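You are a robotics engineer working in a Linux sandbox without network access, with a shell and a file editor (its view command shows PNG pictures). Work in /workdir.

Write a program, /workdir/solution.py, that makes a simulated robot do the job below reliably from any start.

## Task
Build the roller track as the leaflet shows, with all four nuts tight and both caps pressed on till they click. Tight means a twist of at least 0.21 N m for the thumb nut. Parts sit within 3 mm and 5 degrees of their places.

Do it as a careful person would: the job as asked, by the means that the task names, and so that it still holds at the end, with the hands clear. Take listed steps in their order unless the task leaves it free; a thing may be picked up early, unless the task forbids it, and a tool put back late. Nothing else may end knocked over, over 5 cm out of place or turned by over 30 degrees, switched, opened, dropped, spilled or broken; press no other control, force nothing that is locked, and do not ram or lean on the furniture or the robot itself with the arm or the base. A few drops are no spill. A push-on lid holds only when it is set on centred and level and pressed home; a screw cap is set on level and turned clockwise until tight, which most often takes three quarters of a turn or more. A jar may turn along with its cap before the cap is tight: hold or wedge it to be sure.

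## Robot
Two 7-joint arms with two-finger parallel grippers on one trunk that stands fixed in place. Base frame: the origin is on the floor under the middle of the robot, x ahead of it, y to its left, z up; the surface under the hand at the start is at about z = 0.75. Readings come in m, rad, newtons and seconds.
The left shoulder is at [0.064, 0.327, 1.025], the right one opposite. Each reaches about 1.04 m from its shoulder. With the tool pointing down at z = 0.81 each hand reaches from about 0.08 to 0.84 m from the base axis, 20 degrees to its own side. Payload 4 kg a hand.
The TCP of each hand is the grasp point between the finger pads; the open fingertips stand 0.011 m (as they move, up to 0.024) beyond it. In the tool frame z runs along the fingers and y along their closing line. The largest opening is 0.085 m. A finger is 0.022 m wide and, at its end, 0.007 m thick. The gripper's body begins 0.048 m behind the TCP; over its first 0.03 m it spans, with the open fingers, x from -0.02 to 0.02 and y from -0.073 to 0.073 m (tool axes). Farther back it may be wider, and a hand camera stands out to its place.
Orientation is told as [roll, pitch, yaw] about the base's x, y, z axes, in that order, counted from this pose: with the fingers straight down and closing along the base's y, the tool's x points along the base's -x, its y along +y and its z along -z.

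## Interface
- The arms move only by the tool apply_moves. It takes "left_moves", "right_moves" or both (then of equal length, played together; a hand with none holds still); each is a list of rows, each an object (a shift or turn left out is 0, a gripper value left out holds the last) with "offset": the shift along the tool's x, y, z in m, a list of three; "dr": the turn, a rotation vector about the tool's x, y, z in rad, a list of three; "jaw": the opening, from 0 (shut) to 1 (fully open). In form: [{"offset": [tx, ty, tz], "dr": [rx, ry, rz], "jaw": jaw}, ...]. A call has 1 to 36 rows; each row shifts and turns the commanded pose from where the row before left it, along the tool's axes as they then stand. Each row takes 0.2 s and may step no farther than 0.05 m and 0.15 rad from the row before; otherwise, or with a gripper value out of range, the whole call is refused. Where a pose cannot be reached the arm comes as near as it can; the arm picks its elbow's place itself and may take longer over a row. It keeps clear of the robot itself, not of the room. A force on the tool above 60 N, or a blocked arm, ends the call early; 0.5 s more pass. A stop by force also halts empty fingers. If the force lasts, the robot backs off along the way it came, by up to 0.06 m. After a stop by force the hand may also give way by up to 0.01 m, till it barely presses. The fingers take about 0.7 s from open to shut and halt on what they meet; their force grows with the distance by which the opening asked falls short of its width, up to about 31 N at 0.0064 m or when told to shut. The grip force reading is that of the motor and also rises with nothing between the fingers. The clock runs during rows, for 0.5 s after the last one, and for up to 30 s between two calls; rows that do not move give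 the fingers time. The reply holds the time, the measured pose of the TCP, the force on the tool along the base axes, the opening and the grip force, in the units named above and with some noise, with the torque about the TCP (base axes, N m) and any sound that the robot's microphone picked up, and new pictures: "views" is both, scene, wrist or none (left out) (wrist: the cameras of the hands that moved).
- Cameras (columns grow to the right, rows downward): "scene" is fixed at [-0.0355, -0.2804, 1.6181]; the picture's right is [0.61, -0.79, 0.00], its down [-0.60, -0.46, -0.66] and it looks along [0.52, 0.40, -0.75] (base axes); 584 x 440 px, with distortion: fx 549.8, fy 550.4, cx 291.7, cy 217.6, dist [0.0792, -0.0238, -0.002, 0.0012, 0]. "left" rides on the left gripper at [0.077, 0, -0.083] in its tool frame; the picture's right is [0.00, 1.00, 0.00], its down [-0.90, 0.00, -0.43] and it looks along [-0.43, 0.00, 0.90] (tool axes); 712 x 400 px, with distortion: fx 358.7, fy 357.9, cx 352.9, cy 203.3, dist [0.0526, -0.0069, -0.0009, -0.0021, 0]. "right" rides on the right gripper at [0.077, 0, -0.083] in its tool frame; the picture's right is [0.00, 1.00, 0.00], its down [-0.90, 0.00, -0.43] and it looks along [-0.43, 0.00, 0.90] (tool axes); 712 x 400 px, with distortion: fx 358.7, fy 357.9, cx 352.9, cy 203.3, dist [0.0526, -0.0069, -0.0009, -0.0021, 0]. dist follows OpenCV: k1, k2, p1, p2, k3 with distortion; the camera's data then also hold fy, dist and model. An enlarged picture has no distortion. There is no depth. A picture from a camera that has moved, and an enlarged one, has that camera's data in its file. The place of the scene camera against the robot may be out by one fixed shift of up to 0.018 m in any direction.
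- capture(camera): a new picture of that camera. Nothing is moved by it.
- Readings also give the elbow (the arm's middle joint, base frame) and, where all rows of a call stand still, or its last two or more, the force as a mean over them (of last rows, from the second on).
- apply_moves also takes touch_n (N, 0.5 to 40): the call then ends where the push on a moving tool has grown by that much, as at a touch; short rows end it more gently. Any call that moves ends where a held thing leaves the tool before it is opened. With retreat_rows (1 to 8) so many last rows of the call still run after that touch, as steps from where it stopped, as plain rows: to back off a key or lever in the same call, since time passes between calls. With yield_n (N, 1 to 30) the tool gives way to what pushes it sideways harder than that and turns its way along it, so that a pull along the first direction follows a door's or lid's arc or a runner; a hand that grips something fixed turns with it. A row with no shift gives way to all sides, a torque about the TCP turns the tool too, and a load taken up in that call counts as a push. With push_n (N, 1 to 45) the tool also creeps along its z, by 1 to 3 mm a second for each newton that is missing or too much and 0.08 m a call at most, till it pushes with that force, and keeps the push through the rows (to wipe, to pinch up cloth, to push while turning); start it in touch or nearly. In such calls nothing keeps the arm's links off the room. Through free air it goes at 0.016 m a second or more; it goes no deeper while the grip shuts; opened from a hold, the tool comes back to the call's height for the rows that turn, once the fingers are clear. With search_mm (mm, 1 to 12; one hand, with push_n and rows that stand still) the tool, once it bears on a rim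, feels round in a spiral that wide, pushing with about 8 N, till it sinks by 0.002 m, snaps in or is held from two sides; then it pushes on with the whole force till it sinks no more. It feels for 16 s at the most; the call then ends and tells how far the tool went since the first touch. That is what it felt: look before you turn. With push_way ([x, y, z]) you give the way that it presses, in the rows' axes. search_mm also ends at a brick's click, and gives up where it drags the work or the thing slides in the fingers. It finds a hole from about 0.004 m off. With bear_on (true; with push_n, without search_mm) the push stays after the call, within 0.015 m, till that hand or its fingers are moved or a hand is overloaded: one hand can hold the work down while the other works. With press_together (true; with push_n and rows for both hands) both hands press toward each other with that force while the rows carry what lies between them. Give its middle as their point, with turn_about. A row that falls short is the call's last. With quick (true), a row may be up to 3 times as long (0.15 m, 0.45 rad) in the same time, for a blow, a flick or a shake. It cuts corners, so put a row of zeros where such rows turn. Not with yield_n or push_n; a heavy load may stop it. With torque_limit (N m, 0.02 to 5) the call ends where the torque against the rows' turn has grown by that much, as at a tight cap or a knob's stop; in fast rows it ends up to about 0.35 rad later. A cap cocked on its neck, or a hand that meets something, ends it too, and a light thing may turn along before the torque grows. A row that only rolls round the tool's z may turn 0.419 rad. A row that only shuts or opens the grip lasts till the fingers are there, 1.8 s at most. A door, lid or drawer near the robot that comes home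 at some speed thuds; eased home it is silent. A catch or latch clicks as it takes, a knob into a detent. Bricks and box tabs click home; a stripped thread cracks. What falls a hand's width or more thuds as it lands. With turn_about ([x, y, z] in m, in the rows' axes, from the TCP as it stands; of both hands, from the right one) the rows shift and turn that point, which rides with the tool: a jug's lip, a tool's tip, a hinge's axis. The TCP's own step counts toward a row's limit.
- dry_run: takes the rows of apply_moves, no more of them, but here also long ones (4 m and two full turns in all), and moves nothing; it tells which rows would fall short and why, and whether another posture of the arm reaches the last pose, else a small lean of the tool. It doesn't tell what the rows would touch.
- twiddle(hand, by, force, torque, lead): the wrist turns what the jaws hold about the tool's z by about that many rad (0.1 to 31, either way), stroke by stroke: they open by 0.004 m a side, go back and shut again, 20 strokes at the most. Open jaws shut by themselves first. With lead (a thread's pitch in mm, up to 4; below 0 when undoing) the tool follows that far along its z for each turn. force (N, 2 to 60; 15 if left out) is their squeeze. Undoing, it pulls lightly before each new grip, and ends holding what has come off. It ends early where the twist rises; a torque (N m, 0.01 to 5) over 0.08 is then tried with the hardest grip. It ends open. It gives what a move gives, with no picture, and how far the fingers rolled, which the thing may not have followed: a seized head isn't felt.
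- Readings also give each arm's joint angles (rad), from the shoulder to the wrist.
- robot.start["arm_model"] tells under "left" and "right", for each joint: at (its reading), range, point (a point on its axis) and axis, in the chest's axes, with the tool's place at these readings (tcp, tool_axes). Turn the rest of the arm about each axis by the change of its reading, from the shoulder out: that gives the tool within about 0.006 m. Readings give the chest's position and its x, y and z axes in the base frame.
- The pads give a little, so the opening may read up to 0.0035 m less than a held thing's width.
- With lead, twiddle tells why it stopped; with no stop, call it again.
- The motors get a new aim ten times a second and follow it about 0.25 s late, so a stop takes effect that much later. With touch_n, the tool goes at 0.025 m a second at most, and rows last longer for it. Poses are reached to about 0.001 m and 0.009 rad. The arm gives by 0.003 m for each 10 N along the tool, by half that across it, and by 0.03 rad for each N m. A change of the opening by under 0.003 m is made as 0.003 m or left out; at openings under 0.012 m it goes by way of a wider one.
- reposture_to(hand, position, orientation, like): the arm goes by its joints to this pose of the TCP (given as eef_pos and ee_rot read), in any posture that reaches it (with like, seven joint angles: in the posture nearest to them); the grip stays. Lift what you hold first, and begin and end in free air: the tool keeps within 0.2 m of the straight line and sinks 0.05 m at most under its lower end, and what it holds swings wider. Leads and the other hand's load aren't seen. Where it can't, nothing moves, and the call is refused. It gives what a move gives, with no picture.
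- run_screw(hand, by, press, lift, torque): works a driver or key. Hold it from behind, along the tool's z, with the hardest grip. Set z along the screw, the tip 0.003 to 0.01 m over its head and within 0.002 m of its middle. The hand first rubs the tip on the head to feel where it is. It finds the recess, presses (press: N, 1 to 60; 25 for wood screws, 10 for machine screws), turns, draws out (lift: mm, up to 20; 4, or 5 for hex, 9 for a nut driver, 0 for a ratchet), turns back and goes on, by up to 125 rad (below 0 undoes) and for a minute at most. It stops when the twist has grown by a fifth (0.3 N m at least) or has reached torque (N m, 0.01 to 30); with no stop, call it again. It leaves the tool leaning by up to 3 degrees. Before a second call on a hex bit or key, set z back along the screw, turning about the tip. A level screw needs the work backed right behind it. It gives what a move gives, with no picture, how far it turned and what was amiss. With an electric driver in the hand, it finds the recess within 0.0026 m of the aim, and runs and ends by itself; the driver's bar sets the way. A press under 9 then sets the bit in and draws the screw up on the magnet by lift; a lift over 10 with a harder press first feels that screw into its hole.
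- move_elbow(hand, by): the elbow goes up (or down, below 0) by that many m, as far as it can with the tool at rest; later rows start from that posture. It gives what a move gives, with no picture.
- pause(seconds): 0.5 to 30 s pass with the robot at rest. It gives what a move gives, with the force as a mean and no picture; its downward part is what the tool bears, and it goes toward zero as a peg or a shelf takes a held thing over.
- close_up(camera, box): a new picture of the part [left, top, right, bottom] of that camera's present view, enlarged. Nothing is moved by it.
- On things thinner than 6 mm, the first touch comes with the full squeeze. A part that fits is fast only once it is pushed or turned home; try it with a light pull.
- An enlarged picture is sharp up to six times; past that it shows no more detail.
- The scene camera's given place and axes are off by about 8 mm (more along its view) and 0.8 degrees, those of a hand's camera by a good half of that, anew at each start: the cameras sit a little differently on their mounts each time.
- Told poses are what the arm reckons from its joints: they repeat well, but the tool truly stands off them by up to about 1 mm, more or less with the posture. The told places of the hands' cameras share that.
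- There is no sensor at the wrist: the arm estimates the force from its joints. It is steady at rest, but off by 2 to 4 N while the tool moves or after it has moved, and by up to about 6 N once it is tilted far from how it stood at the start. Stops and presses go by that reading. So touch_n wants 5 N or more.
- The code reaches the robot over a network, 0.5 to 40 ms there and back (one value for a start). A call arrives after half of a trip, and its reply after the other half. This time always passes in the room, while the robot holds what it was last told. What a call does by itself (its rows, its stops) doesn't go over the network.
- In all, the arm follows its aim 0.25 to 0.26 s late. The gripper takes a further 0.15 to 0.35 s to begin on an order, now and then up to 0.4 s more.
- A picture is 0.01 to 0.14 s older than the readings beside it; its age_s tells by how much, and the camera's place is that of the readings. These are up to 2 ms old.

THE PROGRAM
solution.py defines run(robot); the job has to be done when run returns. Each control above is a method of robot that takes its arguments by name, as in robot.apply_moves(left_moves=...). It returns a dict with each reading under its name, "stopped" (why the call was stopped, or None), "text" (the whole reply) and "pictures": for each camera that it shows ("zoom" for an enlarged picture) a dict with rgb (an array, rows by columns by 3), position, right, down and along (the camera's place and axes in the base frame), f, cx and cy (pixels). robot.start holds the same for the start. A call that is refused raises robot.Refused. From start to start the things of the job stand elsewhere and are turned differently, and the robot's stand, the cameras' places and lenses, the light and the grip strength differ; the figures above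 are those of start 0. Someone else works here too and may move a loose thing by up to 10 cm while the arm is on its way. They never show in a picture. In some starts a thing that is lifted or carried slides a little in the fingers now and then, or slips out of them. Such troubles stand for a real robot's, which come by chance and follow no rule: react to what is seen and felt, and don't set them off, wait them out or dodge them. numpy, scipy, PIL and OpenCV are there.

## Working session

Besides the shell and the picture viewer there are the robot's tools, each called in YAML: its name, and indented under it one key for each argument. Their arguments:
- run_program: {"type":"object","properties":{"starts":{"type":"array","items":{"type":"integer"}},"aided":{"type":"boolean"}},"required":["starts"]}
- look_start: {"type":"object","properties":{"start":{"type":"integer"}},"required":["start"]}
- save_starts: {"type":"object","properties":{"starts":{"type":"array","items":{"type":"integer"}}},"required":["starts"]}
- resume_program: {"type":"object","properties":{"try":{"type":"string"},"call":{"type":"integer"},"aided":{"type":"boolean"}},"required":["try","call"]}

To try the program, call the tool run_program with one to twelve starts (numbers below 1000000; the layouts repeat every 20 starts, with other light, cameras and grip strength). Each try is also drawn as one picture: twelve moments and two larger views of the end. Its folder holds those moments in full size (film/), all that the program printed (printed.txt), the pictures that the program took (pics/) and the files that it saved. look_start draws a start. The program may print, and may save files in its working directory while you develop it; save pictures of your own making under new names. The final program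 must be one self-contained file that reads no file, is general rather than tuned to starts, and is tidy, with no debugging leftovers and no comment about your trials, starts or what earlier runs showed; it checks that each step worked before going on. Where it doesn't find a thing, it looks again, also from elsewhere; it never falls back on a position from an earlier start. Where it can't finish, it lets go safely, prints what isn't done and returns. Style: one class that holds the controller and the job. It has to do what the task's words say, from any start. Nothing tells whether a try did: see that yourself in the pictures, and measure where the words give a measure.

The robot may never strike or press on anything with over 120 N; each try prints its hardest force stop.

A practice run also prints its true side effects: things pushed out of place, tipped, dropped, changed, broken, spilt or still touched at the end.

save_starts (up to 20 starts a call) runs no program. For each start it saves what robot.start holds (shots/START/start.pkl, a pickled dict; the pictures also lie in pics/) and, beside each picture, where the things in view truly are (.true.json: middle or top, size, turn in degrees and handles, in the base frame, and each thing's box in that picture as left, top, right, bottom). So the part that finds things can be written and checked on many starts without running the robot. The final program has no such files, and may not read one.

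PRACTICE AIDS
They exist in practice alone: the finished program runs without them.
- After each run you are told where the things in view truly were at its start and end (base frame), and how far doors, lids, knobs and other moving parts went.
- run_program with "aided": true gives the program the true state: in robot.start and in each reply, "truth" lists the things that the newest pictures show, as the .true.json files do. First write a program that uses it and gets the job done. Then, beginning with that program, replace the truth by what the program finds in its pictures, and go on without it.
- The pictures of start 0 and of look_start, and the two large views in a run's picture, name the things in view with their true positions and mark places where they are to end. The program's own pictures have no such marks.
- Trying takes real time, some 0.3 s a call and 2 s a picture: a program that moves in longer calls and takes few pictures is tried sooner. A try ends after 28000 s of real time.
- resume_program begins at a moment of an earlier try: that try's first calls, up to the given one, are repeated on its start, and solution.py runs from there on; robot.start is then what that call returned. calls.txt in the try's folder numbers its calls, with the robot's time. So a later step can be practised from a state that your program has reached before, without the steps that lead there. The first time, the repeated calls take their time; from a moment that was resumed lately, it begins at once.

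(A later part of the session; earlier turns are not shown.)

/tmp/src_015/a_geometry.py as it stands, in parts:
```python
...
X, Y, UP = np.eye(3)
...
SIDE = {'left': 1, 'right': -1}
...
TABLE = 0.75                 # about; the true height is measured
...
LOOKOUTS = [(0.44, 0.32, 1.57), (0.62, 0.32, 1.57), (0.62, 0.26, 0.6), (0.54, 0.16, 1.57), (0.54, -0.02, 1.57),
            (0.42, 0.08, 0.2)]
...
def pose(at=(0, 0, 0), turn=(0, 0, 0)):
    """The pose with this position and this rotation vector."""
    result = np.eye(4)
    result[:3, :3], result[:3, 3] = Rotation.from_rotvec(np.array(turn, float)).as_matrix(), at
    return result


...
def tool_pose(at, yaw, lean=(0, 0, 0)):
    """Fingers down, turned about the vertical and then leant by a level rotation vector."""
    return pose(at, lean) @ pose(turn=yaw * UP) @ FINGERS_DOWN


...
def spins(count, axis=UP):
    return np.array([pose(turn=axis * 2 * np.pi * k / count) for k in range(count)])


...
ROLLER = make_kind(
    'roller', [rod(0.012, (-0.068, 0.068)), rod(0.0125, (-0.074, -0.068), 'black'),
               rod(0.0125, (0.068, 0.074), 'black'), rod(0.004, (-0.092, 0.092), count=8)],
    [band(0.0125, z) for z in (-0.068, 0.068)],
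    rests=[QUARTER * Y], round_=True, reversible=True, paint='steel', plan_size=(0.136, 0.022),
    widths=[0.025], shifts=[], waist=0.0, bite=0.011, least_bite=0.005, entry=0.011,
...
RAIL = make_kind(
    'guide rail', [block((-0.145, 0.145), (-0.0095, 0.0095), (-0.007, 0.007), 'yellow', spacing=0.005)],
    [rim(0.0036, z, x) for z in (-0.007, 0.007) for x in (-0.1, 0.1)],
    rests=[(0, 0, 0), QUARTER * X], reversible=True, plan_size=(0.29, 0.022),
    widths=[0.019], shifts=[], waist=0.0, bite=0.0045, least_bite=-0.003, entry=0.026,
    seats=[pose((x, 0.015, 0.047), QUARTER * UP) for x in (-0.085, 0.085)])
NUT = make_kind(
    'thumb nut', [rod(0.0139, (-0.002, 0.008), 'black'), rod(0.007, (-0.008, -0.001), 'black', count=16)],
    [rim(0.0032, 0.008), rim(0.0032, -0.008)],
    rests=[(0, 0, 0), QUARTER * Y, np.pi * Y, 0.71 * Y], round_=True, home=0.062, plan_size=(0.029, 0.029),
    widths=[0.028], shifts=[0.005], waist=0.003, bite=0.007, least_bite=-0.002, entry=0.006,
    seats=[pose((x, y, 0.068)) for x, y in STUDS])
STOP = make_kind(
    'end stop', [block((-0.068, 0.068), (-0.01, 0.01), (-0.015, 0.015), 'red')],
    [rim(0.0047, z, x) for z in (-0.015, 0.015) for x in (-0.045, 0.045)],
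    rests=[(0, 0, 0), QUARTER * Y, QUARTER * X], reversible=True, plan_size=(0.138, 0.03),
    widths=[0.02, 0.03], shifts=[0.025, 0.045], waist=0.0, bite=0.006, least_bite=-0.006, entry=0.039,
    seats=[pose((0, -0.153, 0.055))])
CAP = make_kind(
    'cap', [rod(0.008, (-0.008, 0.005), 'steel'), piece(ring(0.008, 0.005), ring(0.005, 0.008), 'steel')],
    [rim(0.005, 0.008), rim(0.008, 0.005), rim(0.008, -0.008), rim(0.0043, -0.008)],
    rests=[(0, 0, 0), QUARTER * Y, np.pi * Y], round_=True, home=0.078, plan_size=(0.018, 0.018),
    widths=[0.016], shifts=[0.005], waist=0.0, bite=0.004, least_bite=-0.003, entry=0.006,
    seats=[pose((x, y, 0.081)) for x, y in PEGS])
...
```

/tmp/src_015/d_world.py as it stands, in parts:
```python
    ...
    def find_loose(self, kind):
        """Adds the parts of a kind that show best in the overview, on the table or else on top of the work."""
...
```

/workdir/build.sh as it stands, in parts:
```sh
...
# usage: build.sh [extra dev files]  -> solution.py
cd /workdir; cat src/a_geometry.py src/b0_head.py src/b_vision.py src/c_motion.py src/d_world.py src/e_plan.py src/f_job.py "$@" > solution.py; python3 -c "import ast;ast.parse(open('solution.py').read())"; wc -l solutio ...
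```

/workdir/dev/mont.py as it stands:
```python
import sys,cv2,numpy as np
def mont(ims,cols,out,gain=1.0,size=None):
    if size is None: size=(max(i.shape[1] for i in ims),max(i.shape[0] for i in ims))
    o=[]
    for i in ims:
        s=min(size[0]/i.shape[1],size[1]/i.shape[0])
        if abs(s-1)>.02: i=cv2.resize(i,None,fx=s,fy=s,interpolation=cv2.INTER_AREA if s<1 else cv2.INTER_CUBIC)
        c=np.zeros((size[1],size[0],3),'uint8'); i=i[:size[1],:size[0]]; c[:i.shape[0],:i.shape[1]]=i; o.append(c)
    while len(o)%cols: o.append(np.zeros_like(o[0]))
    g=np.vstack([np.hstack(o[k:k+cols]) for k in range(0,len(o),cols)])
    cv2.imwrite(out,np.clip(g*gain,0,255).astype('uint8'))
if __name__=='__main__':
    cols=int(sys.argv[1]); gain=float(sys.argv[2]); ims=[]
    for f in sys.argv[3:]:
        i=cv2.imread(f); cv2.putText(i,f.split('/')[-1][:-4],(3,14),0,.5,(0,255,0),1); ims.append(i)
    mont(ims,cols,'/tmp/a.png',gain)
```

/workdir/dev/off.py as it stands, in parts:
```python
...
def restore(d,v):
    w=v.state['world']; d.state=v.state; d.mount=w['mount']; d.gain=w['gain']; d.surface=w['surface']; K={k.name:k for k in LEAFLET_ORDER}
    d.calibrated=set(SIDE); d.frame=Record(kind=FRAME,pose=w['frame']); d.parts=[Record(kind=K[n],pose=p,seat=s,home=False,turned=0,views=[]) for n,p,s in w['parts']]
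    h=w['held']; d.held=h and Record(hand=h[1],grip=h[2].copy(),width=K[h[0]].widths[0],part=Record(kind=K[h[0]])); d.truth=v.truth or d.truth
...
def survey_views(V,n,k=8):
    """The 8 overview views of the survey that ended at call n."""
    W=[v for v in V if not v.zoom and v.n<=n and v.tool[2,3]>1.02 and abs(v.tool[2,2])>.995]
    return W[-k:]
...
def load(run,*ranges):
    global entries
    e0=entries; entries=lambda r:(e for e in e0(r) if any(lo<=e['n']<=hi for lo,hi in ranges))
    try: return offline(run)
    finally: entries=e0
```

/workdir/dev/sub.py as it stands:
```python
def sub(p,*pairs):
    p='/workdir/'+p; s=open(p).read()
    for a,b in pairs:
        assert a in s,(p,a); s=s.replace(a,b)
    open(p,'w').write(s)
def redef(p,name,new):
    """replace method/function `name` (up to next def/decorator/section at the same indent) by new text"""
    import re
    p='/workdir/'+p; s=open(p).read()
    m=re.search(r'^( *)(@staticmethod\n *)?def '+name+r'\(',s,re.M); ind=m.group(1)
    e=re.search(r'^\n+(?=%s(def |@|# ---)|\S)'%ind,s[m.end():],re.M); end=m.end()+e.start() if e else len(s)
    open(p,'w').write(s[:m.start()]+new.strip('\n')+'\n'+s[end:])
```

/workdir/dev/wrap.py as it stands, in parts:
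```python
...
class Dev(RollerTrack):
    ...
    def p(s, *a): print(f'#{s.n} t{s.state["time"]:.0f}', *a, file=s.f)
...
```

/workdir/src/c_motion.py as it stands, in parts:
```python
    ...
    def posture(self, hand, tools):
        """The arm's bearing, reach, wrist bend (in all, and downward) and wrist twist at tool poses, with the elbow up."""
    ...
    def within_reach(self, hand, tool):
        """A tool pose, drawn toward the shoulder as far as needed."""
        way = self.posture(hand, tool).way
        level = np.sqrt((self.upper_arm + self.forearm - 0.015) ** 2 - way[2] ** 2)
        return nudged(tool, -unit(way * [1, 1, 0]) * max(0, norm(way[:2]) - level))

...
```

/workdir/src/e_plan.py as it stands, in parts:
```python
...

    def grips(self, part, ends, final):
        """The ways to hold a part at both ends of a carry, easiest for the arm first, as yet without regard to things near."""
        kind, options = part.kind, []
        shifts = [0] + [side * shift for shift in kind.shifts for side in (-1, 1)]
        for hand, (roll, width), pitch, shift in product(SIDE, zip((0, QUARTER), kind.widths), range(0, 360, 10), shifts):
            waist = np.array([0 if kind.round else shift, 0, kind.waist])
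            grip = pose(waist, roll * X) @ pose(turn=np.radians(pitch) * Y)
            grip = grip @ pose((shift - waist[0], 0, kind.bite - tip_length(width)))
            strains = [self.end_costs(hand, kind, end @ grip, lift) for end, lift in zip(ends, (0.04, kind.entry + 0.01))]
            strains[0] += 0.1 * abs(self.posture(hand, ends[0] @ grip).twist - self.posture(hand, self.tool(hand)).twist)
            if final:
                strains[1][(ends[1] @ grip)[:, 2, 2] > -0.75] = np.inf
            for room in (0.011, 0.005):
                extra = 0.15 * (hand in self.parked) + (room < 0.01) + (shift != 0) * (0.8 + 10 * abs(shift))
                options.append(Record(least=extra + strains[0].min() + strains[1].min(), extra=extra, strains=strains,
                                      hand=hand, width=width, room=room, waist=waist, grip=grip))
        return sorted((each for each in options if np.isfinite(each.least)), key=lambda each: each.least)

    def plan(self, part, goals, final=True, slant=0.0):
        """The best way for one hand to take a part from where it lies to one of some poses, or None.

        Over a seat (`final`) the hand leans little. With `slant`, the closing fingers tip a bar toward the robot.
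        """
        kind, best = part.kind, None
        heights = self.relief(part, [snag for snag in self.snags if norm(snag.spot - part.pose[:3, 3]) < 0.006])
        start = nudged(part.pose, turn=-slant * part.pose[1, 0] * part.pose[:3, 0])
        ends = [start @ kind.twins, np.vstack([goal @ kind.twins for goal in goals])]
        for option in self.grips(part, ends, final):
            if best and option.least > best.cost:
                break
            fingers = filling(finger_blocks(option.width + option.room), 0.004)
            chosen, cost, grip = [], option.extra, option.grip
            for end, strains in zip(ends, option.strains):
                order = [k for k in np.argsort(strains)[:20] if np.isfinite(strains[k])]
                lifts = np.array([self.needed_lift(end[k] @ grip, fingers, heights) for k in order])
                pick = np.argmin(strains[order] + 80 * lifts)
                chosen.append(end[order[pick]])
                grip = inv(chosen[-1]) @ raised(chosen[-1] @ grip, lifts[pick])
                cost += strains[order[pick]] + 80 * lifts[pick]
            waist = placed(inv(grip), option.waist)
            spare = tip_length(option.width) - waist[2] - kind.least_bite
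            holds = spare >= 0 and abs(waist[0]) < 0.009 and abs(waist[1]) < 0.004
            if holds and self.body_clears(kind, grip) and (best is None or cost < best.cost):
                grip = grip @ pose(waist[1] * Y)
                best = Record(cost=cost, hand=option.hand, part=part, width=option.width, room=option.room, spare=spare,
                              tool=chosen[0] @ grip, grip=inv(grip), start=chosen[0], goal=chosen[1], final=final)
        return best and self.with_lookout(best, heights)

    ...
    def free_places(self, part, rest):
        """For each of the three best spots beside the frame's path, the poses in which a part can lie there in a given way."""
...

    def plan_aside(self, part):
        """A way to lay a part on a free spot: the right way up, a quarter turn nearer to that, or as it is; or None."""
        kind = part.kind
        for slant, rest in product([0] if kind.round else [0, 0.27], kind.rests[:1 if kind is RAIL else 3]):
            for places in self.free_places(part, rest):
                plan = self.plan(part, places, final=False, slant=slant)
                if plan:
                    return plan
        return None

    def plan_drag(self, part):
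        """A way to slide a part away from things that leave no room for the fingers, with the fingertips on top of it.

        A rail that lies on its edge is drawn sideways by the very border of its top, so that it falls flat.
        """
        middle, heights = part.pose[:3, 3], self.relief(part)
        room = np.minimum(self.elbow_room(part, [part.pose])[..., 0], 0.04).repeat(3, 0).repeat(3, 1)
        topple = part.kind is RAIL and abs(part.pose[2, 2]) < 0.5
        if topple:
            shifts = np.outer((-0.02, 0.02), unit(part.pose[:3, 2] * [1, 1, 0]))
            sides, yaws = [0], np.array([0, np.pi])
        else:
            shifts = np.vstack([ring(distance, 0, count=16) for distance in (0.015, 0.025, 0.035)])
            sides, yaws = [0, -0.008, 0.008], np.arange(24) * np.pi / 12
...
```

```bash
cd /workdir; cat src/b_vision.py; cat dev/wrap.py dev/drops.py dev/off.py dev/sub.py dev/ev.sh
```

```text
    # ------------------------------------------------------------ measuring in pictures

    def make_view(self, hand, picture):
        told = np.eye(4)
        told[:3, 3] = picture['position']
        told[:3, :3] = Rotation.from_matrix(np.column_stack([picture[k] for k in ('right', 'down', 'along')])).as_matrix()
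        tool = self.tool(hand)
        return Record(hand=hand, told=told, tool=tool, lens=picture.get('dist', np.zeros(5)),
                      rgb=cv2.GaussianBlur(np.asarray(picture['rgb'], np.float32), (0, 0), 0.7),
                      focal=np.array([picture['f'], picture.get('fy', picture['f'])]),
                      middle=np.array([picture['cx'], picture['cy']]),
                      fingers=[faces_at(tool, each) for each in finger_blocks(self.opening(hand))])

    def camera(self, view):
        return view.told @ self.mount[view.hand]

    def balance(self, hand, views):
        """Scales a camera's colours by the wood, which fills most of its pictures."""
        rgb = np.vstack([view.rgb[:240:4, ::4].reshape(-1, 3) for view in views])
        wood = rgb[(rgb[:, 0] > 1.1 * rgb[:, 2]) & (rgb[:, 0] < 2 * rgb[:, 2])]
        self.gain[hand] = (np.array([1.1, 1, 0.8]) / np.median(wood, axis=0)).astype(np.float32)

    def solids_near(self, part):
        """The faces of the other known things that may hide a part."""
        return [faces_at(other.pose, each) for other in self.known() if other is not part
                for each in other.kind.pieces
                if norm(placed(other.pose, each.corners.mean(0)) - part.pose[:3, 3]) < 0.25]

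    def trace(self, kind, where, view, reach, screens):
        """Looks for the outline of a part within `reach` of where it should show.

        Gives, for each point of it that should be in sight: its place, the outward direction across the line of
        sight, the size of a pixel there, how far out the edge lies (nan if none), and how like the paint it is beyond.
        """
        camera = self.camera(view)
        eye, found = camera[:3, 3], []
        for paint, edges in kind.outline.items():
            points, (ways, lefts, rights) = placed(where, edges[:, 0]), edges[:, 1:].swapaxes(0, 1) @ where[:3, :3].T
            sight = points - eye
            facing = -dot(unit(sight), np.array([lefts, rights]))
            side = 1 * (facing[0] > 0) - 1 * (facing[1] > 0)
            side[(facing.max(0) < GLANCING) & (dot(lefts, rights) < 0.5)] = 0
            pixels, depth = project(view, camera, points)
            keep = np.flatnonzero((side != 0) & inside(view, pixels, 5) & (norm(np.cross(unit(sight), ways), axis=1) > 0.2))
            for each in kind.pieces:
                enter, leave = span(faces_at(where, each), eye, sight[keep], -0.0002)
                keep = keep[(enter > leave) | ((enter > 0.999) & (paint != each.paint))]
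            for faces in view.fingers + screens:
                enter, leave = span(faces, eye, sight[keep], 0.0005)
                keep = keep[(enter > leave) | (enter > 0.99)]
            if len(keep):
                outward = unit(np.cross(sight[keep], ways[keep])) * side[keep, None]
                pixel = depth[keep] / view.focal[0]
                offset, beyond = self.edge_offsets(view, paint, points[keep], ways[keep], outward, pixel, reach)
                found.append(np.column_stack([points[keep], outward, pixel, offset, beyond]))
        return np.vstack(found) if found else np.zeros((0, 9))

    def edge_offsets(self, view, paint, points, ways, outward, pixel, reach):
        """Where, along short lines across an outline, the paint gives way, and how like it their outer ends are."""
        reach = np.maximum(reach, 2.5 * pixel)
        step = np.maximum(0.5 * pixel, reach / 24)
        half, gap = int(np.median(reach / step)) + 1, max(2, int(np.median(2 * pixel / step)))
        marks = np.arange(-half - gap, half + gap + 1)
        lines = points[:, None] + (step[:, None] * marks)[..., None] * outward[:, None]
        spread = ways * np.maximum(1.3 * pixel, 0.0003)[:, None]
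        camera = self.camera(view)
        rgb = np.mean([sample(view.rgb, project(view, camera, lines + k * spread[:, None])[0]) for k in (-1, 0, 1)], 0)
        rgb *= self.gain[view.hand]
        like = likeness(rgb, paint)
        drop = like[:, :-2 * gap] - like[:, 2 * gap:]
        drop = np.clip(abs(drop) if paint == 'rim' else drop, 0, 1)
        change = (rgb[:, 2:] - rgb[:, :-2])[:, gap - 1:len(marks) - gap - 1]
        if paint in ('blue', 'yellow', 'red'):
            tone = unit(np.sum(rgb * like[..., None] ** 4, axis=1, keepdims=True))
            change = change - 0.85 * tone * dot(change, tone)[..., None]    # mere shading makes no outline
        change = norm(change, axis=2)
        marks = marks[gap:-gap]
        best = np.argmax(drop * np.sqrt(change) * (1 - 0.4 * (marks / half) ** 2), axis=1)
        rows = np.arange(len(best))
        peak = change * (abs(marks - marks[best, None]) <= gap)
        peak = np.clip(peak - 0.7 * peak.max(1, keepdims=True), 0, None) + 1e-12
        offset = step * (peak @ marks) / peak.sum(1)
        offset[(drop[rows, best] <= 0.2) | (abs(offset) >= reach)] = np.nan
        return offset, like[:, -1] * (paint not in ('rim', 'band'))

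    def fit(self, kind, start, views, spread, reach, screens=(), axes=np.eye(3), slide=(0, 0, 0), tune=False):
        """The pose near `start` at which a part's outline matches the views best.

        `spread` tells how far (3 shifts, 3 turns, along `axes`) it may be from `start`; the search begins `slide`
        away. With `tune`, the camera's place on the hand is fitted too. The outline may show a little swollen or shrunk.
        `support` is the share of the outline in sight that was found; `scores` tells it view by view, less the share
        that has more of the paint outside.
        """
        spread = np.r_[spread, np.array([6e-3] * 3 + [0.012] * 3) * (1 if tune else 1e-6), 0.5]
        basis = block_diag(np.kron(np.eye(4), axes), 1)
        stiffness = basis @ np.diag(spread ** -2.0) @ basis.T
        where, total = nudged(start, slide), np.r_[slide, np.zeros(10)]
        for reach in [*np.geomspace(reach, 0.001, 2 + int(2.5 * np.log(reach / 0.001))), 0.001]:
            traces = [self.trace(kind, where, view, reach, list(screens)) for view in views]
            slopes, offsets, weights = [], [], []
            for view, trace in zip(views, traces):
                trace, camera = trace[np.isfinite(trace[:, 7])], self.camera(view)
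                points, outward, pixel = trace[:, :3], trace[:, 3:6], trace[:, 6]
                slopes.append(np.column_stack([
                    outward, np.cross(points - where[:3, 3], outward), -outward @ camera[:3, :3],
                    np.cross(camera[:3, 3] - points, outward) @ camera[:3, :3], pixel]))
                offsets.append(trace[:, 7] - total[12] * pixel)
                weights.append(1 / (1.5 * pixel + 0.0002) ** 2 / (1 + len(trace) / 100))
            slopes, offsets, weights = np.vstack(slopes), np.concatenate(offsets), np.concatenate(weights)
            change = np.zeros(13)
            for scale in (1, 0.5, 0.3, 0.25, 0.25):
                weighted = slopes.T * weights / (1 + ((offsets - slopes @ change) / (scale * reach + 0.0003)) ** 2)
                change = np.linalg.solve(weighted @ slopes + stiffness, weighted @ offsets - stiffness @ total)
            total += change
            where = nudged(where, change[:3], change[3:6])
            if tune:
                self.mount[views[0].hand] = self.mount[views[0].hand] @ pose(change[6:9], change[9:12])
        found = np.array([np.exp(-0.5 * (np.nan_to_num(t[:, 7], nan=1) / (0.0004 + t[:, 6])) ** 2).sum() for t in traces])
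        spilt, sought = np.array([(t[:, 8].sum(), len(t)) for t in traces]).T
        return Record(pose=where, support=found.sum() / (sought.sum() + 4), evidence=np.sum(found - sought / 2),
                      scores=(found - spilt) / (sought + 8))

    def top_view(self, views, height, pictures):
        """The mean of pictures, as seen on a level plane from above."""
        points = np.dstack([self.grid, np.full(self.grid.shape[:2], height)])
        total, count = 0, 0
        for view, picture in zip(views, pictures):
            camera = self.camera(view)
            clear = np.ones(view.rgb.shape[:2], np.float32)
            for each in finger_blocks(FULL_OPENING):
                corners = project(view, camera, placed(view.tool, each.corners))[0]
                cv2.fillConvexPoly(clear, cv2.convexHull(np.clip(corners, -2000, 2000).astype(np.int32)), 0)
            pixels, _ = project(view, camera, points)
            steep = unit(camera[:3, 3] - points)[..., 2]
            weight = sample(cv2.erode(clear, np.ones((15, 15))), pixels) * inside(view, pixels) * steep ** 6 * (steep > 0.6)
            total, count = total + sample(picture, pixels) * weight, count + weight
        return (total / (count + 1e-6)).astype(np.float32)

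    def candidates(self, kind, views, height, paints):
        """Poses, likeliest first, at which a patch of a part's colour and size shows on a level plane."""
        masks = [np.max([likeness(view.rgb * self.gain[view.hand], paint) for paint in paints], 0) ** 2 for view in views]
        top = self.top_view(views, height, masks)
        length, width = kind.plan_size
        cells = int((np.hypot(length, width) / 2 + 0.012) / CELL)
        offsets = CELL * np.dstack(np.mgrid[-cells:cells + 1, -cells:cells + 1])
        yaws = np.arange(0, np.pi, np.pi / 48) if length != width else np.zeros(1)
        scores = []
        for yaw in yaws:
            along, across = np.moveaxis(abs(offsets @ pose(turn=yaw * UP)[:2, :2]), -1, 0)
            out = np.hypot(along, across) - length / 2 if length == width else np.maximum(along - length / 2, across - width / 2)
            body = (out < 0) & (out > -0.022)
            beside = ~body & (out < 0.012) & (out > -0.04)
            scores.append(cv2.filter2D(top, -1, (body / body.sum() - beside / beside.sum()).astype(np.float32)))
        score, found = np.max(scores, 0), []
        while score.max() > 0.25 and len(found) < 14:
            cell = np.unravel_index(np.argmax(score), score.shape)
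            yaw = yaws[np.argmax([each[cell] for each in scores])]
            found.append(nudged(pose((*self.grid[cell], height), turn_of(kind.rests[0])), turn=yaw * UP))
            along, across = np.moveaxis(abs((self.grid - self.grid[cell]) @ pose(turn=yaw * UP)[:2, :2]), -1, 0)
            score[(along < 0.6 * length + 0.005) & (across < 0.6 * width + 0.005)] = 0
        return found


# ======================= development wrapper (not part of the final program)
import pickle, time, traceback
np.set_printoptions(precision=4, suppress=True, linewidth=200)
NAMES = {'frame': 'track frame', 'roller': 'steel roller', 'cap': 'peg cap'}
class Dev(RollerTrack):
    def __init__(s, robot):
        s.log = open('log.pkl', 'wb'); s.n = 0; s.f = open('trace.txt', 'w', buffering=1); s.truth = robot.start.get('truth'); s.t0 = time.time()
        super().__init__(robot)
    def p(s, *a): print(f'#{s.n} t{s.state["time"]:.0f}', *a, file=s.f)
    def call(s, control, **k):
        s.n += 1; r = super().call(control, **k)
        if r.get('truth'): s.truth = r['truth']
        if r.get('pictures'):
            pickle.dump({**{a: b for a, b in s.state.items() if a not in ('pictures', 'arm_model')}, 'truth': r.get('truth'), 'pictures': r['pictures'], 'call': control, 'args': k, 'n': s.n, 'world': s.world()}, s.log); s.log.flush()
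        else:
            h = 'right' if control == 'pause' else k.get('hand') or [a for a in SIDE if a + '_moves' in k][0]; L = s.state
            extra = ' | '.join(l for l in r['text'].split('\n') if not l.startswith(('left_', 'right_', 'time', 'chest')) and 'joints allow' not in l)
            s.p('   ', control[:5], h[0], np.array(L[h + '_eef_pos']), np.round(L[h + '_ee_rot'], 2), 'F', L[h + '_force'], 'Mz', L[h + '_moment'][2], 'w', L[h + '_width'], 'q', np.round(L[h + '_joint angles'], 1), extra[:260])
        return r
    def world(s):
        return dict(frame=s.frame and s.frame.pose.copy(), mount={h: m.copy() for h, m in s.mount.items()}, gain=dict(s.gain), surface=s.surface,
                    parts=[(p.kind.name, p.pose.copy(), p.seat) for p in s.parts], held=s.held and (s.held.part.kind.name, s.held.hand, s.held.grip.copy()))
    def err(s, kind, T):
        ts = [t for t in s.truth or [] if t['name'] == NAMES.get(kind.name, kind.name)]
        if not ts: return ''
        c = T[:3, 3] + (0.0395 * UP if kind is FRAME else 0); t = min(ts, key=lambda t: norm(np.array(t['centre']) - c))
        return f'err {np.round((c - t["centre"]) * 1e3, 1)} true yaw {t["yaw"]} tilt {t["tilt"]}'
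    def desc(s, kind, T): return f'{kind.name} {T[:3, 3]} z{np.round(T[:3, 2], 2)} x{np.round(T[:2, 0], 3)} {s.err(kind, T)}'
    def fit(s, *a, **k):
        s.prevfit = getattr(s, 'lastfit', None); s.lastfit = super().fit(*a, **k); s.fits.append(s.lastfit); return s.lastfit
    def calibrate(s, h):
        super().calibrate(h); s.p('calib', h, np.round(s.mount[h][:3, 3] * 1e3, 1), np.round(turn_of(s.mount[h]) * 1e3, 1), 'sup %.2f' % max(s.lastfit.support, 0), s.desc(FRAME, s.frame.pose))
    def survey(s):
        s.insurvey = True
        try: super().survey()
        finally: s.insurvey = False
        s.p('survey', s.desc(FRAME, s.frame.pose), [(k.name[:5], [round(float(p.score), 2) for p in s.parts if p.kind is k and p.seat is None]) for k in LEAFLET_ORDER])
    def identify(s, part):
        r = super().identify(part)
        if not s.insurvey: s.p('identify', 'sup %.2f' % r.support, r.scores.round(2), s.desc(part.kind, part.pose))
        return r
    def report(s, t): s.p('TROUBLE', t); super().report(t)
    insurvey = False; fits = []
    def track_frame(s, view, *a):
        b = s.frame.pose.copy(); s.fits = []; super().track_frame(view, *a)
        s.p('track', 'sup %.2f' % max(f.support for f in s.fits), np.round((s.frame.pose - b)[:3, 3] * 1e3, 1), 'yaw %.1f' % (turn_of(s.frame.pose)[2] * 1e3), s.err(FRAME, s.frame.pose))
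    def plan(s, part, *a, **k):
        t = time.time(); r = super().plan(part, *a, **k)
        s.p('plan', part.kind.name, k, '%.1fs' % (time.time() - t), r and (r.hand, round(float(r.cost), 2), 'pick', np.round(np.degrees(np.hstack(yaw_and_lean(r.tool, 0))[:3])), 'place', np.round(np.degrees(np.hstack(yaw_and_lean(r.goal @ inv(r.grip), 0))[:3])), 'grip', np.round(r.grip[:3, 3] * 1e3, 1), r.room)); return r
    def plan_drag(s, part):
        r = super().plan_drag(part); s.p('plandrag', part.kind.name, r.hand, (r.goal - part.pose)[:3, 3], 'yaw %.0f' % np.degrees(yaw_and_lean(r.tool, 0)[0]), (r.tool - part.pose)[:3, 3]); return r
    def measure_in_hand(s):
        b = s.held.grip.copy(); s.fits = []
        try: super().measure_in_hand()
        finally:
            g = s.held.grip; s.p('inhand', 'sup', np.round([f.support for f in s.fits], 2), np.round((g - b)[:3, 3] * 1e3, 1), np.round(turn_of(g @ inv(b)) * 1e3), s.desc(s.held.part.kind, s.tool(s.held.hand) @ g))
    def sits(s, part, seat):
        r = None
        try: r = super().sits(part, seat); return r
        finally: s.p('review' if s.insurvey else 'confirm', r, 'sup %.2f' % s.lastfit.support, np.round((s.lastfit.pose - s.frame.pose @ seat)[:3, 3] * 1e3, 1), s.desc(part.kind, s.lastfit.pose))
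def run(robot):
    d = Dev(robot)
    try: d.run()
    except Exception: print(traceback.format_exc()[-700:]); d.p(traceback.format_exc())
    finally: print('sim', d.state['time'], 'real', round(time.time() - d.t0), 'calls', d.n)

import os
START = int(os.getcwd().split('start')[-1].split('_')[0]) if 'start' in os.getcwd() else -1
RNG = np.random.default_rng(START + 1)
CHANCE = {'roller': .08, 'guide rail': .72, 'thumb nut': .35, 'end stop': .6, 'cap': .4}
class Dev(Dev):
    arm = False; drops = 0
    def pick_up(s, plan):
        super().pick_up(plan); k = plan.part.kind.name
        s.count = getattr(s, 'count', {}); s.arm = RNG.random() < CHANCE[k] and s.count.get(k, 0) < 4 and plan.final
        if s.arm: s.count[k] = s.count.get(k, 0) + 1
    def call(s, control, **k):
        if s.arm and control == 'apply_moves' and s.held:
            s.arm = False; h = s.held.hand; rows = k[h + '_moves']; n = min(len(rows) - 1, int(RNG.integers(0, 5)))
            rows[n]['jaw'] = (s.opening(h) + .012) / FULL_OPENING; k[h + '_moves'] = rows[:n + 4]
            super().call(control, **k); s.set_jaws(h, 0)
            raise RuntimeError(f'INJECTED drop of {s.held.part.kind.name} row {n}')
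        return super().call(control, **k)
    def screw_down(s, nut): nut.home = True
    def report(s, t):
        s.p('TROUBLE', t)
        if 'INJECTED' not in str(t): print(f'{s.state["time"]:.0f} {t}'[:70])
    def survey(s):
        super().survey()
        s.p('loose', [(p.kind.name[-4:], p.pose[:3, 3].round(3).tolist(), p.pose[2, :3].round(2).tolist()) for p in s.parts if p.seat is None and (abs(p.pose[2, :3] - p.kind.rests[0][2, :3]).max() > .1 and p.kind is not ROLLER or p.pose[2, 3] > .79 + .03 * (p.kind is ROLLER))])
PATIENCE = 9
# offline harness with the real class: exec(open('/workdir/dev/off.py').read())
import sys,pickle,time,json,os,glob; sys.path.insert(0,'/workdir/dev')
from mont import mont
_p=sorted(glob.glob('/workdir/src/*.py'))
exec(''.join(open(f).read() for f in _p)+open('/workdir/dev/wrap.py').read())
def entries(run):
    f=open(f'/workdir/runs/{run}/log.pkl','rb')
    while True:
        try: e=pickle.load(f)
        except EOFError: return
        yield from e if isinstance(e,list) else [e]
def restore(d,v):
    w=v.state['world']; d.state=v.state; d.mount=w['mount']; d.gain=w['gain']; d.surface=w['surface']; K={k.name:k for k in LEAFLET_ORDER}
    d.calibrated=set(SIDE); d.frame=Record(kind=FRAME,pose=w['frame']); d.parts=[Record(kind=K[n],pose=p,seat=s,home=False,turned=0,views=[]) for n,p,s in w['parts']]
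    h=w['held']; d.held=h and Record(hand=h[1],grip=h[2].copy(),width=K[h[0]].widths[0],part=Record(kind=K[h[0]])); d.truth=v.truth or d.truth
def offline(run):
    s=int(run.split('start')[1].split('_')[0]); st=pickle.load(open(f'/workdir/shots/{s%20}/start.pkl','rb'))
    cwd=os.getcwd(); os.chdir('/tmp'); d=Dev(Record(start=st)); os.chdir(cwd); d.f=sys.stdout
    d.things=json.load(open(f'/workdir/shots/{s%20}/pics/000_scene.true.json'))['things']; d.truth=d.things
    out=[]
    for e in entries(run):
        for k,p in e['pictures'].items():
            h=e['args'].get('camera',k)
            if h=='scene': continue
            d.state=e; w=d.make_view(h,p); w.truth=e.get('truth'); w.zoom=k=='zoom'; w.opening=e[h+'_width']; w.n=e['n']; w.state=e; out.append(w)
    return d,out
def draw(v,view,items,gain=None,reach=.001,fingers=False,screens=[]):
    gain=gain or 130/np.median(view.rgb)
    im=np.clip(view.rgb[...,::-1]*gain,0,255).astype('uint8').copy(); cam=v.camera(view)
    for kind,T in items:
        t=v.trace(kind,T,view,reach,screens)
        for r in t:
            u=project(view,cam,r[:3])[0]; ok=abs(r[7])<.0004+r[6]
            cv2.circle(im,(int(u[0]*8),int(u[1]*8)),8,(0,255,0) if ok else (0,0,255),-1,cv2.LINE_AA,3)
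    if fingers:
        for b in finger_blocks(view.opening):
            c=project(view,cam,placed(view.tool,b.corners))[0]; cv2.polylines(im,[cv2.convexHull(np.clip(c,-2000,2000).astype('i4'))],True,(255,0,255),1)
    return im
def prep(r):
    d,V=offline(r); p=d.p; d.p=lambda *a:None; V0=[v for v in V if not v.zoom]
    m=[i for i,v in enumerate(V0) if v.hand!=V0[0].hand][0]
    for W in (V0[:m],V0[m:2*m]):
        h=W[0].hand; d.balance(h,W[:4]); d.overview=W[:4]; d.find_frame(); d.match_camera(h,W)
    d.overview=V0[:4]+V0[m:m+4]; d.find_frame(); d.p=p; return d,V,{v.n:v for v in V}
def truth(v,kind,near):
    ts=[t for t in v.truth if t['name']==NAMES.get(kind.name,kind.name)]; return min(ts,key=lambda t:norm(np.array(t['centre'])-near))
def crop(d,v,items,point,half,size=420,pts=None):
    im=draw(d,v,[]); cam=d.camera(v); u,z=project(v,cam,point); h=int(half*v.focal[0]/z); s=size/(2*h)
    c=cv2.resize(cv2.getRectSubPix(im,(2*h,2*h),(float(u[0]),float(u[1]))),(size,size),interpolation=cv2.INTER_CUBIC)
    for k,T in items:
        for t in d.trace(k,T,v,.001,[]):
            w=(project(v,cam,t[:3])[0]-u+h)*s; cv2.circle(c,(int(w[0]),int(w[1])),2,(0,255,0) if abs(t[7])<.0004 else (0,0,255),-1)
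    return c
def survey_views(V,n,k=8):
    """The 8 overview views of the survey that ended at call n."""
    W=[v for v in V if not v.zoom and v.n<=n and v.tool[2,3]>1.02 and abs(v.tool[2,2])>.995]
    return W[-k:]
def topimg(d,views,h=None,box=(.25,.95,-.55,.5),scale=3):
    h=d.surface if h is None else h
    im=np.dstack([d.top_view(views,h,[v.rgb[...,k]*d.gain[v.hand][k] for v in views]) for k in (2,1,0)])
    i0,i1=[int((x-.2)/CELL) for x in box[:2]]; j0,j1=[int((y+.66)/CELL) for y in box[2:]]
    im=np.clip(im[i0:i1,j0:j1][::-1,::-1]*150,0,255).astype('uint8'); return cv2.resize(im,None,fx=scale,fy=scale,interpolation=cv2.INTER_CUBIC)
def load(run,*ranges):
    global entries
    e0=entries; entries=lambda r:(e for e in e0(r) if any(lo<=e['n']<=hi for lo,hi in ranges))
    try: return offline(run)
    finally: entries=e0
def sub(p,*pairs):
    p='/workdir/'+p; s=open(p).read()
    for a,b in pairs:
        assert a in s,(p,a); s=s.replace(a,b)
    open(p,'w').write(s)
def redef(p,name,new):
    """replace method/function `name` (up to next def/decorator/section at the same indent) by new text"""
    import re
    p='/workdir/'+p; s=open(p).read()
    m=re.search(r'^( *)(@staticmethod\n *)?def '+name+r'\(',s,re.M); ind=m.group(1)
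    e=re.search(r'^\n+(?=%s(def |@|# ---)|\S)'%ind,s[m.end():],re.M); end=m.end()+e.start() if e else len(s)
    open(p,'w').write(s[:m.start()]+new.strip('\n')+'\n'+s[end:])
#!/bin/bash
# events of a run: ev.sh RUN [grep pattern] [width]
grep -v '^#[0-9]* t[0-9]*     ' /workdir/runs/$1/trace.txt | grep -E "${2:-.}" | sed 's/ true yaw/ ty/; s/np.float64//g; s/array//g; s/  */ /g' | cut -c1-${3:-170}
```

```bash
cd /workdir; cp -r src /tmp/src_017; python3 - <<'E'
exec(open('/workdir/dev/sub.py').read())
sub('src/e_plan.py',
("def grips(self, part, ends, final):","def grips(self, part, ends, final, onward):"),
("            if final:\n                strains[1][","            strains[1] += np.repeat(onward, len(kind.twins))\n            if final:\n                strains[1]["),
("def plan(self, part, goals, final=True, slant=0.0):","def plan(self, part, goals, final=True, slant=0.0, onward=0.0):"),
("""the closing fingers tip a bar toward the robot.
""","""the closing fingers tip a bar toward the robot.
        `onward` tells for each pose what the step after this one would cost.
"""),
("self.grips(part, ends, final):","self.grips(part, ends, final, onward + np.zeros(len(goals))):"),
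)
redef('src/e_plan.py','plan_aside','''
    def plan_aside(self, part):
        """A way to lay a part on a free spot: the right way up, or else so that it can be turned on from there; or None."""
        kind = part.kind
        for slant, step in product([0] if kind.round else [0, 0.27], range(1 if kind in (ROLLER, RAIL) else 3)):
            for places in self.free_places(part, kind.rests[step]):
                if step and self.plan(part, places, final=False, slant=slant):
                    onward = np.array([self.turning_cost(part, where, kind.rests[:step]) for where in places])
                else:
                    onward = np.inf if step else 0.0
                plan = self.plan(part, places, final=False, slant=slant, onward=onward)
                if plan:
                    return plan
        return None

    def turning_cost(self, part, where, rests):
        """What it would cost to turn a part that lay in some pose into one of some other ways of lying, on the spot."""
        lying, part.pose = part.pose, where
        spot = pose((*where[:2, 3], self.surface))
        plan = self.plan(part, np.vstack([spot @ spins(12) @ rest for rest in rests]), final=False)
        part.pose = lying
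        return plan.cost if plan else np.inf
''')
E
for r in 017_start80 017_start85; do ls -d runs/$r; dev/ev.sh $r 'plan|TROUBLE|loose|survey' 150 | tail -32; done
```

```text
runs/017_start80
#1597 t2927 plan cap {'final': False, 'slant': 0} 0.2s ('left', 0.02, 'pick', ([120., 0., 0.]), 'place', ([120., 0., 0.]), 'grip', ([-0., -0., 20.]), 
#1608 t2945 plan cap {} 0.3s None
#1608 t2945 plan cap {'final': False, 'slant': 0} 0.6s None
#1608 t2945 plan cap {'final': False, 'slant': 0} 0.6s None
#1608 t2945 plan cap {'final': False, 'slant': 0} 0.5s None
#1608 t2945 plan cap {'final': False, 'slant': 0} 0.2s ('left', 0.02, 'pick', ([120., 0., 0.]), 'place', ([120., 0., 0.]), 'grip', ([ 0., -0., 20.]), 
#1610 t2950 plan cap {} 0.3s None
#1610 t2950 plan cap {'final': False, 'slant': 0} 0.6s None
#1610 t2950 plan cap {'final': False, 'slant': 0} 0.6s None
#1610 t2950 plan cap {'final': False, 'slant': 0} 0.5s None
#1610 t2950 plan cap {'final': False, 'slant': 0} 0.2s ('left', 0.02, 'pick', ([120., 0., 0.]), 'place', ([120., 0., 0.]), 'grip', ([ 0., 0., 20.]), 0
#1621 t2968 plan cap {} 0.3s None
#1621 t2968 plan cap {'final': False, 'slant': 0} 0.6s None
#1621 t2968 plan cap {'final': False, 'slant': 0} 0.6s None
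#1621 t2968 plan cap {'final': False, 'slant': 0} 0.5s None
#1621 t2968 plan cap {'final': False, 'slant': 0} 0.2s ('left', 0.02, 'pick', ([120., 0., 0.]), 'place', ([120., 0., 0.]), 'grip', ([ 0., -0., 20.]), 
#1623 t2973 plan cap {} 0.4s None
#1623 t2973 plan cap {'final': False, 'slant': 0} 0.6s None
#1623 t2973 plan cap {'final': False, 'slant': 0} 0.6s None
#1623 t2973 plan cap {'final': False, 'slant': 0} 0.5s None
#1623 t2973 plan cap {'final': False, 'slant': 0} 0.2s ('left', 0.02, 'pick', ([120., 0., 0.]), 'place', ([120., 0., 0.]), 'grip', ([ 0., 0., 20.]), 0
#1634 t2990 plan cap {} 0.4s None
#1634 t2990 plan cap {'final': False, 'slant': 0} 0.6s None
#1634 t2990 plan cap {'final': False, 'slant': 0} 0.6s None
#1634 t2990 plan cap {'final': False, 'slant': 0} 0.5s None
#1634 t2990 plan cap {'final': False, 'slant': 0} 0.2s ('left', 0.02, 'pick', ([120., 0., 0.]), 'place', ([120., 0., 0.]), 'grip', ([-0., 0., 20.]), 0
#1636 t2995 plan cap {} 0.4s None
#1636 t2995 plan cap {'final': False, 'slant': 0} 0.6s None
#1636 t2995 plan cap {'final': False, 'slant': 0} 0.6s None
#1636 t2995 plan cap {'final': False, 'slant': 0} 0.5s None
#1636 t2995 plan cap {'final': False, 'slant': 0} 0.2s ('left', 0.02, 'pick', ([120., 0., 0.]), 'place', ([120., 0., 0.]), 'grip', ([ 0., -0., 20.]), 
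#1647 t3013 TROUBLE the cap could not be turned the right way up
runs/017_start85
#1109 t2063 plan thumb nut {'final': False, 'slant': 0} 0.2s ('left', 0.03, 'pick', ([120., -0., -0.]), 'place', ([120., 0., 0.]), 'grip', ([ 3. , -0.
#1120 t2081 plan thumb nut {} 0.3s None
#1120 t2081 plan thumb nut {'final': False, 'slant': 0} 0.5s None
#1120 t2081 plan thumb nut {'final': False, 'slant': 0} 0.6s None
#1120 t2081 plan thumb nut {'final': False, 'slant': 0} 0.5s None
#1120 t2081 plan thumb nut {'final': False, 'slant': 0} 0.2s ('left', 0.02, 'pick', ([119., -0., -0.]), 'place', ([120., 0., 0.]), 'grip', ([ 3. , 0. 
#1122 t2086 plan thumb nut {} 0.3s None
#1122 t2086 plan thumb nut {'final': False, 'slant': 0} 0.5s None
#1122 t2086 plan thumb nut {'final': False, 'slant': 0} 0.5s None
#1122 t2086 plan thumb nut {'final': False, 'slant': 0} 0.5s None
#1122 t2086 plan thumb nut {'final': False, 'slant': 0} 0.2s ('left', 0.02, 'pick', ([119., -0., -0.]), 'place', ([120., 0., 0.]), 'grip', ([ 3. , 0. 
#1133 t2104 plan thumb nut {} 0.3s None
#1133 t2104 plan thumb nut {'final': False, 'slant': 0} 0.5s None
#1133 t2104 plan thumb nut {'final': False, 'slant': 0} 0.5s None
#1133 t2104 plan thumb nut {'final': False, 'slant': 0} 0.6s None
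#1133 t2104 plan thumb nut {'final': False, 'slant': 0} 0.2s ('left', 0.02, 'pick', ([120., -0., -0.]), 'place', ([120., 0., 0.]), 'grip', ([ 3. , -0.
#1135 t2109 plan thumb nut {} 0.3s None
#1135 t2109 plan thumb nut {'final': False, 'slant': 0} 0.5s None
#1135 t2109 plan thumb nut {'final': False, 'slant': 0} 0.6s None
#1135 t2109 plan thumb nut {'final': False, 'slant': 0} 0.5s None
#1135 t2109 plan thumb nut {'final': False, 'slant': 0} 0.2s ('left', 0.02, 'pick', ([120., -0., -0.]), 'place', ([120., 0., 0.]), 'grip', ([ 3. , 0. 
#1146 t2126 plan thumb nut {} 0.3s None
#1146 t2126 plan thumb nut {'final': False, 'slant': 0} 0.5s None
#1146 t2126 plan thumb nut {'final': False, 'slant': 0} 0.5s None
#1146 t2126 plan thumb nut {'final': False, 'slant': 0} 0.5s None
#1146 t2126 plan thumb nut {'final': False, 'slant': 0} 0.2s ('left', 0.02, 'pick', ([119., -0., -0.]), 'place', ([120., 0., 0.]), 'grip', ([ 3. , 0. 
#1148 t2131 plan thumb nut {} 0.2s None
#1148 t2131 plan thumb nut {'final': False, 'slant': 0} 0.5s None
#1148 t2131 plan thumb nut {'final': False, 'slant': 0} 0.5s None
#1148 t2131 plan thumb nut {'final': False, 'slant': 0} 0.5s None
#1148 t2131 plan thumb nut {'final': False, 'slant': 0} 0.2s ('left', 0.02, 'pick', ([119., -0., -0.]), 'place', ([120., 0., 0.]), 'grip', ([ 3. , 0. 
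#1159 t2148 TROUBLE the thumb nut could not be turned the right way up
```

```bash
cd /workdir; python3 - <<'E'
exec(open('/workdir/dev/sub.py').read())
redef('src/e_plan.py','plan_aside','''
    def plan_aside(self, part):
        """A way to lay a part on a free spot: the right way up, or else so that it can be turned on from there; or None."""
        rests = part.kind.rests[:1 if part.kind is RAIL else 3]
        for slant, step in product([0] if part.kind.round else [0, 0.27], range(len(rests))):
            for places in self.free_places(part, rests[step]):
                onward = [self.turning_cost(part, where, rests[:step]) if step else 0 for where in places]
                plan = self.plan(part, places, final=False, slant=slant, onward=onward)
                if plan:
                    return plan
        return None
''')
E
for r in 017_start80 017_start85; do dev/ev.sh $r 'loose|survey' 250 | tail -3;  dev/ev.sh $r 'identify' 250 | tail -1; done; cat dev/t_plan.py | head -30
```

```text
#1504 t2747 loose []
#1591 t2898 survey frame [0.5094 0.1252 0.7573] z[0. 0. 1.] x[ 1. -0.002] err [-0.6 0.2 -0.2] ty -90.0 tilt 0 [('rolle', []), ('guide', []), ('thumb', []), ('end s', []), ('cap', [0.64])]
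#1591 t2898 loose []
#1647 t3013 identify sup 0.92 [0.88] cap [ 0.5115 -0.1228 0.7663] z[-0.5 0.86 0. ] x[-0. 0.] err [-0.5 0.2 0.3] ty -150.0 tilt 90
#1022 t1882 loose [(' nut', [0.535, -0.171, 0.771], [-1.0, 0.0, 0.0]), ('stop', [0.791, -0.232, 0.77], [0.07, 0.11, 0.99])]
#1106 t2038 survey frame [0.5746 0.0763 0.7566] z[0. 0. 1.] x[ 1. -0.023] err [-0.4 -0.7 -0.9] ty -91.0 tilt 0 [('rolle', []), ('guide', []), ('thumb', [0.7]), ('end s', [0.89]), ('cap', [0.75, 0.75])]
#1106 t2038 loose [(' nut', [0.534, -0.171, 0.771], [-1.0, 0.0, -0.0]), ('stop', [0.791, -0.232, 0.769], [0.07, 0.11, 0.99])]
#1159 t2148 identify sup 0.61 [0.57] thumb nut [ 0.5362 -0.1715 0.7702] z[-0.5 0.87 -0. ] x[ 0. -0.] err [-0.8 -0.5 -0.8] ty -150.0 tilt 90
exec(open('/workdir/dev/off.py').read())
from scipy.spatial import cKDTree
K={'steel roller':ROLLER,'guide rail':RAIL,'thumb nut':NUT,'end stop':STOP,'peg cap':CAP}
def world(s):
    st=pickle.load(open(f'/workdir/shots/{s}/start.pkl','rb')); d=RollerTrack(Record(start=st))
    th={tuple(t['centre']):t for f in glob.glob(f'/workdir/shots/{s}/pics/*.true.json') for t in json.load(open(f))['things']}.values()
    d.surface=.758; d.parked=set(SIDE)
    for t in th:
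        if t['name']=='track frame': d.move_frame(pose((*t['centre'][:2],.758))); d.back_edge=t['centre'][0]+.11
        elif t['name'] in K:
            k=K[t['name']]; yaw=np.radians(t['yaw']+(90 if k in(ROLLER,STOP) else 0)); d.parts.append(Record(kind=k,seat=None,pose=pose(t['centre'],yaw*UP)@pose(turn=turn_of(k.rests[0]))))
    return d
def outline(p):
    h=cv2.convexHull(placed(p.pose,p.kind.corners)[:,:2].astype('f4'))[:,0]; return h,np.vstack([np.linspace(a,b,int(norm(a-b)/.002)+2) for a,b in zip(h,np.roll(h,-1,0))])
def gap(d,p):
    h,o=outline(p); g=1
    for q in d.known():
        if q is p or getattr(q,'seat',None) is not None: continue
        h2,o2=outline(q)
        if cv2.intersectConvexConvex(h*1000,h2*1000)[0]>0: return -1,q
        x=cKDTree(o2).query(o)[0].min()
        if x<g: g,w=x,q
    return g,w
def show(r): return r and (r.hand[0],round(float(r.cost),1),r.room,np.round(r.grip[:3,3]*1e3).tolist(),np.round(np.degrees(norm(yaw_and_lean(r.tool,0)[1]))).item())
if __name__=='__main__':
  rng=np.random.default_rng(int(sys.argv[1])); out=[]
  for s in map(int,sys.argv[2:]):
    d=world(s); plain=[]
    for k in LEAFLET_ORDER:
        if k is NUT and d.frame.pose[0,3]>.6: d.move_frame(pose((.585,*d.frame.pose[1:3,3])))
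```

```bash
cd /workdir; cat > dev/t_aside.py <<'E'
exec(open('/workdir/dev/off.py').read())
def setup(run,n,kinds):
    d,V=load(run,(n-70,n)); W=survey_views(V,n,12); restore(d,W[-1]); d.overview=W; d.back_edge=d.frame.pose[0,3]+.11; d.put_in={}
    d.parts=[p for p in d.parts if p.seat is not None]; d.insurvey=True; d.parked={'right'}
    for k in kinds: d.find_loose(k)
    return d
if __name__=='__main__':
  for run,n,k in (('017_start80',1591,CAP),('017_start85',1106,NUT)):
    d=setup(run,n,[NUT,STOP,CAP]); p=[p for p in d.parts if p.kind is k and p.seat is None][0]; P=d.p; d.p=lambda *a:None
    for i in range(3):
        t=time.time(); r=d.plan_aside(p); print(run,p.pose[:3,3],p.pose[:3,2].round(2),'->',r and (r.hand,round(r.cost,2),r.goal[:3,3],r.goal[:3,2].round(2)),'%.1fs'%(time.time()-t))
        if not r or r.goal[2,2]>.9: break
        p.pose=r.goal
E
python3 dev/t_aside.py
```

```text
017_start80 [ 0.5118 -0.1234  0.7652] [-0.  0.  1.] -> ('left', np.float64(0.11), array([ 0.512 , -0.123 ,  0.7653]), array([0., 0., 1.])) 0.7s
017_start85 [ 0.5344 -0.171   0.7709] [-0.55  0.83 -0.  ] -> ('left', np.float64(4.61), array([ 0.536 , -0.171 ,  0.7705]), array([-1.,  0.,  0.])) 8.3s
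017_start85 [ 0.536  -0.171   0.7705] [-1.  0.  0.] -> ('left', np.float64(4.35), array([ 0.539 , -0.177 ,  0.7646]), array([0., 0., 1.])) 0.7s
```

```bash
cd /workdir; python3 - <<'E'
import sys; sys.argv=['x']; __name__='x'
exec(open('/workdir/dev/t_aside.py').read())
d=setup('017_start80',1591,[CAP]); p=[p for p in d.parts if p.kind is CAP and p.seat is None][0]; d.p=lambda *a:None
for yaw,rest in ((120,1),(0,1),(180,1),(-90,1),(0,2)):
  p.pose=pose((.5115,-.1228,d.surface),np.radians(yaw)*UP)@CAP.rests[rest]; print('start',yaw,rest)
  for i in range(3):
        t=time.time(); f=d.plan(p,[d.frame.pose@CAP.seats[1]]); r=d.plan_aside(p); print('   final',f and round(f.cost,1),p.pose[:3,3],p.pose[:3,2].round(2),'->',r and (r.hand,round(r.cost,2),r.goal[:3,3],r.goal[:3,2].round(2)),'%.1fs'%(time.time()-t))
        if not r or r.goal[2,2]>.9: break
        p.pose=r.goal
# lookout bends
for h in SIDE:
  for a in (0,-.06,.04):
    print(h,a,[round(float(d.posture(h,d.within_reach(h,tool_pose((x+a,y*SIDE[h],TABLE+.29),yaw*SIDE[h]))).bend),2) for x,y,yaw in LOOKOUTS])
print(d.robot.start['arm_model']['left']['range'])
E
```

```text
start 120 1
   final None [ 0.5115 -0.1228  0.7653] [-0.5   0.87  0.  ] -> ('left', np.float64(5.17), array([ 0.512 , -0.123 ,  0.7653]), array([-1.,  0.,  0.])) 9.0s
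   final 5.4 [ 0.512  -0.123   0.7653] [-1.  0.  0.] -> ('left', np.float64(4.93), array([ 0.512 , -0.123 ,  0.7653]), array([0., 0., 1.])) 1.0s
start 0 1
   final None [ 0.5115 -0.1228  0.7653] [1. 0. 0.] -> ('right', np.float64(6.05), array([ 0.512 , -0.123 ,  0.7653]), array([0., 0., 1.])) 0.9s
start 180 1
   final 5.4 [ 0.5115 -0.1228  0.7653] [-1.  0.  0.] -> ('left', np.float64(4.93), array([ 0.512 , -0.123 ,  0.7653]), array([0., 0., 1.])) 0.9s
start -90 1
   final 6.1 [ 0.5115 -0.1228  0.7653] [ 0. -1.  0.] -> ('right', np.float64(5.69), array([ 0.512 , -0.123 ,  0.7653]), array([0., 0., 1.])) 0.9s
start 0 2
   final None [ 0.5115 -0.1228  0.7653] [ 0.  0. -1.] -> ('right', np.float64(10.8), array([ 0.512 , -0.123 ,  0.7653]), array([-1.,  0.,  0.])) 8.0s
   final 5.4 [ 0.512  -0.123   0.7653] [-1.  0.  0.] -> ('left', np.float64(4.93), array([ 0.512 , -0.123 ,  0.7653]), array([0., 0., 1.])) 1.0s
left 0 [1.28, 1.51, 1.52, 1.41, 1.59, 1.33]
left -0.06 [1.26, 1.4, 1.41, 1.34, 1.48, 1.29]
left 0.04 [1.31, 1.61, 1.62, 1.48, 1.7, 1.36]
right 0 [1.28, 1.51, 1.53, 1.42, 1.61, 1.33]
right -0.06 [1.26, 1.41, 1.41, 1.35, 1.49, 1.29]
right 0.04 [1.31, 1.62, 1.63, 1.49, 1.73, 1.37]
[[-3.05433, 3.05433], [-2.19911, 2.19911], [-3.05433, 3.05433], [0.03491, 2.53073], [-3.05433, 3.05433], [-2.04204, 2.04204], [-3.05433, 3.05433]]
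```

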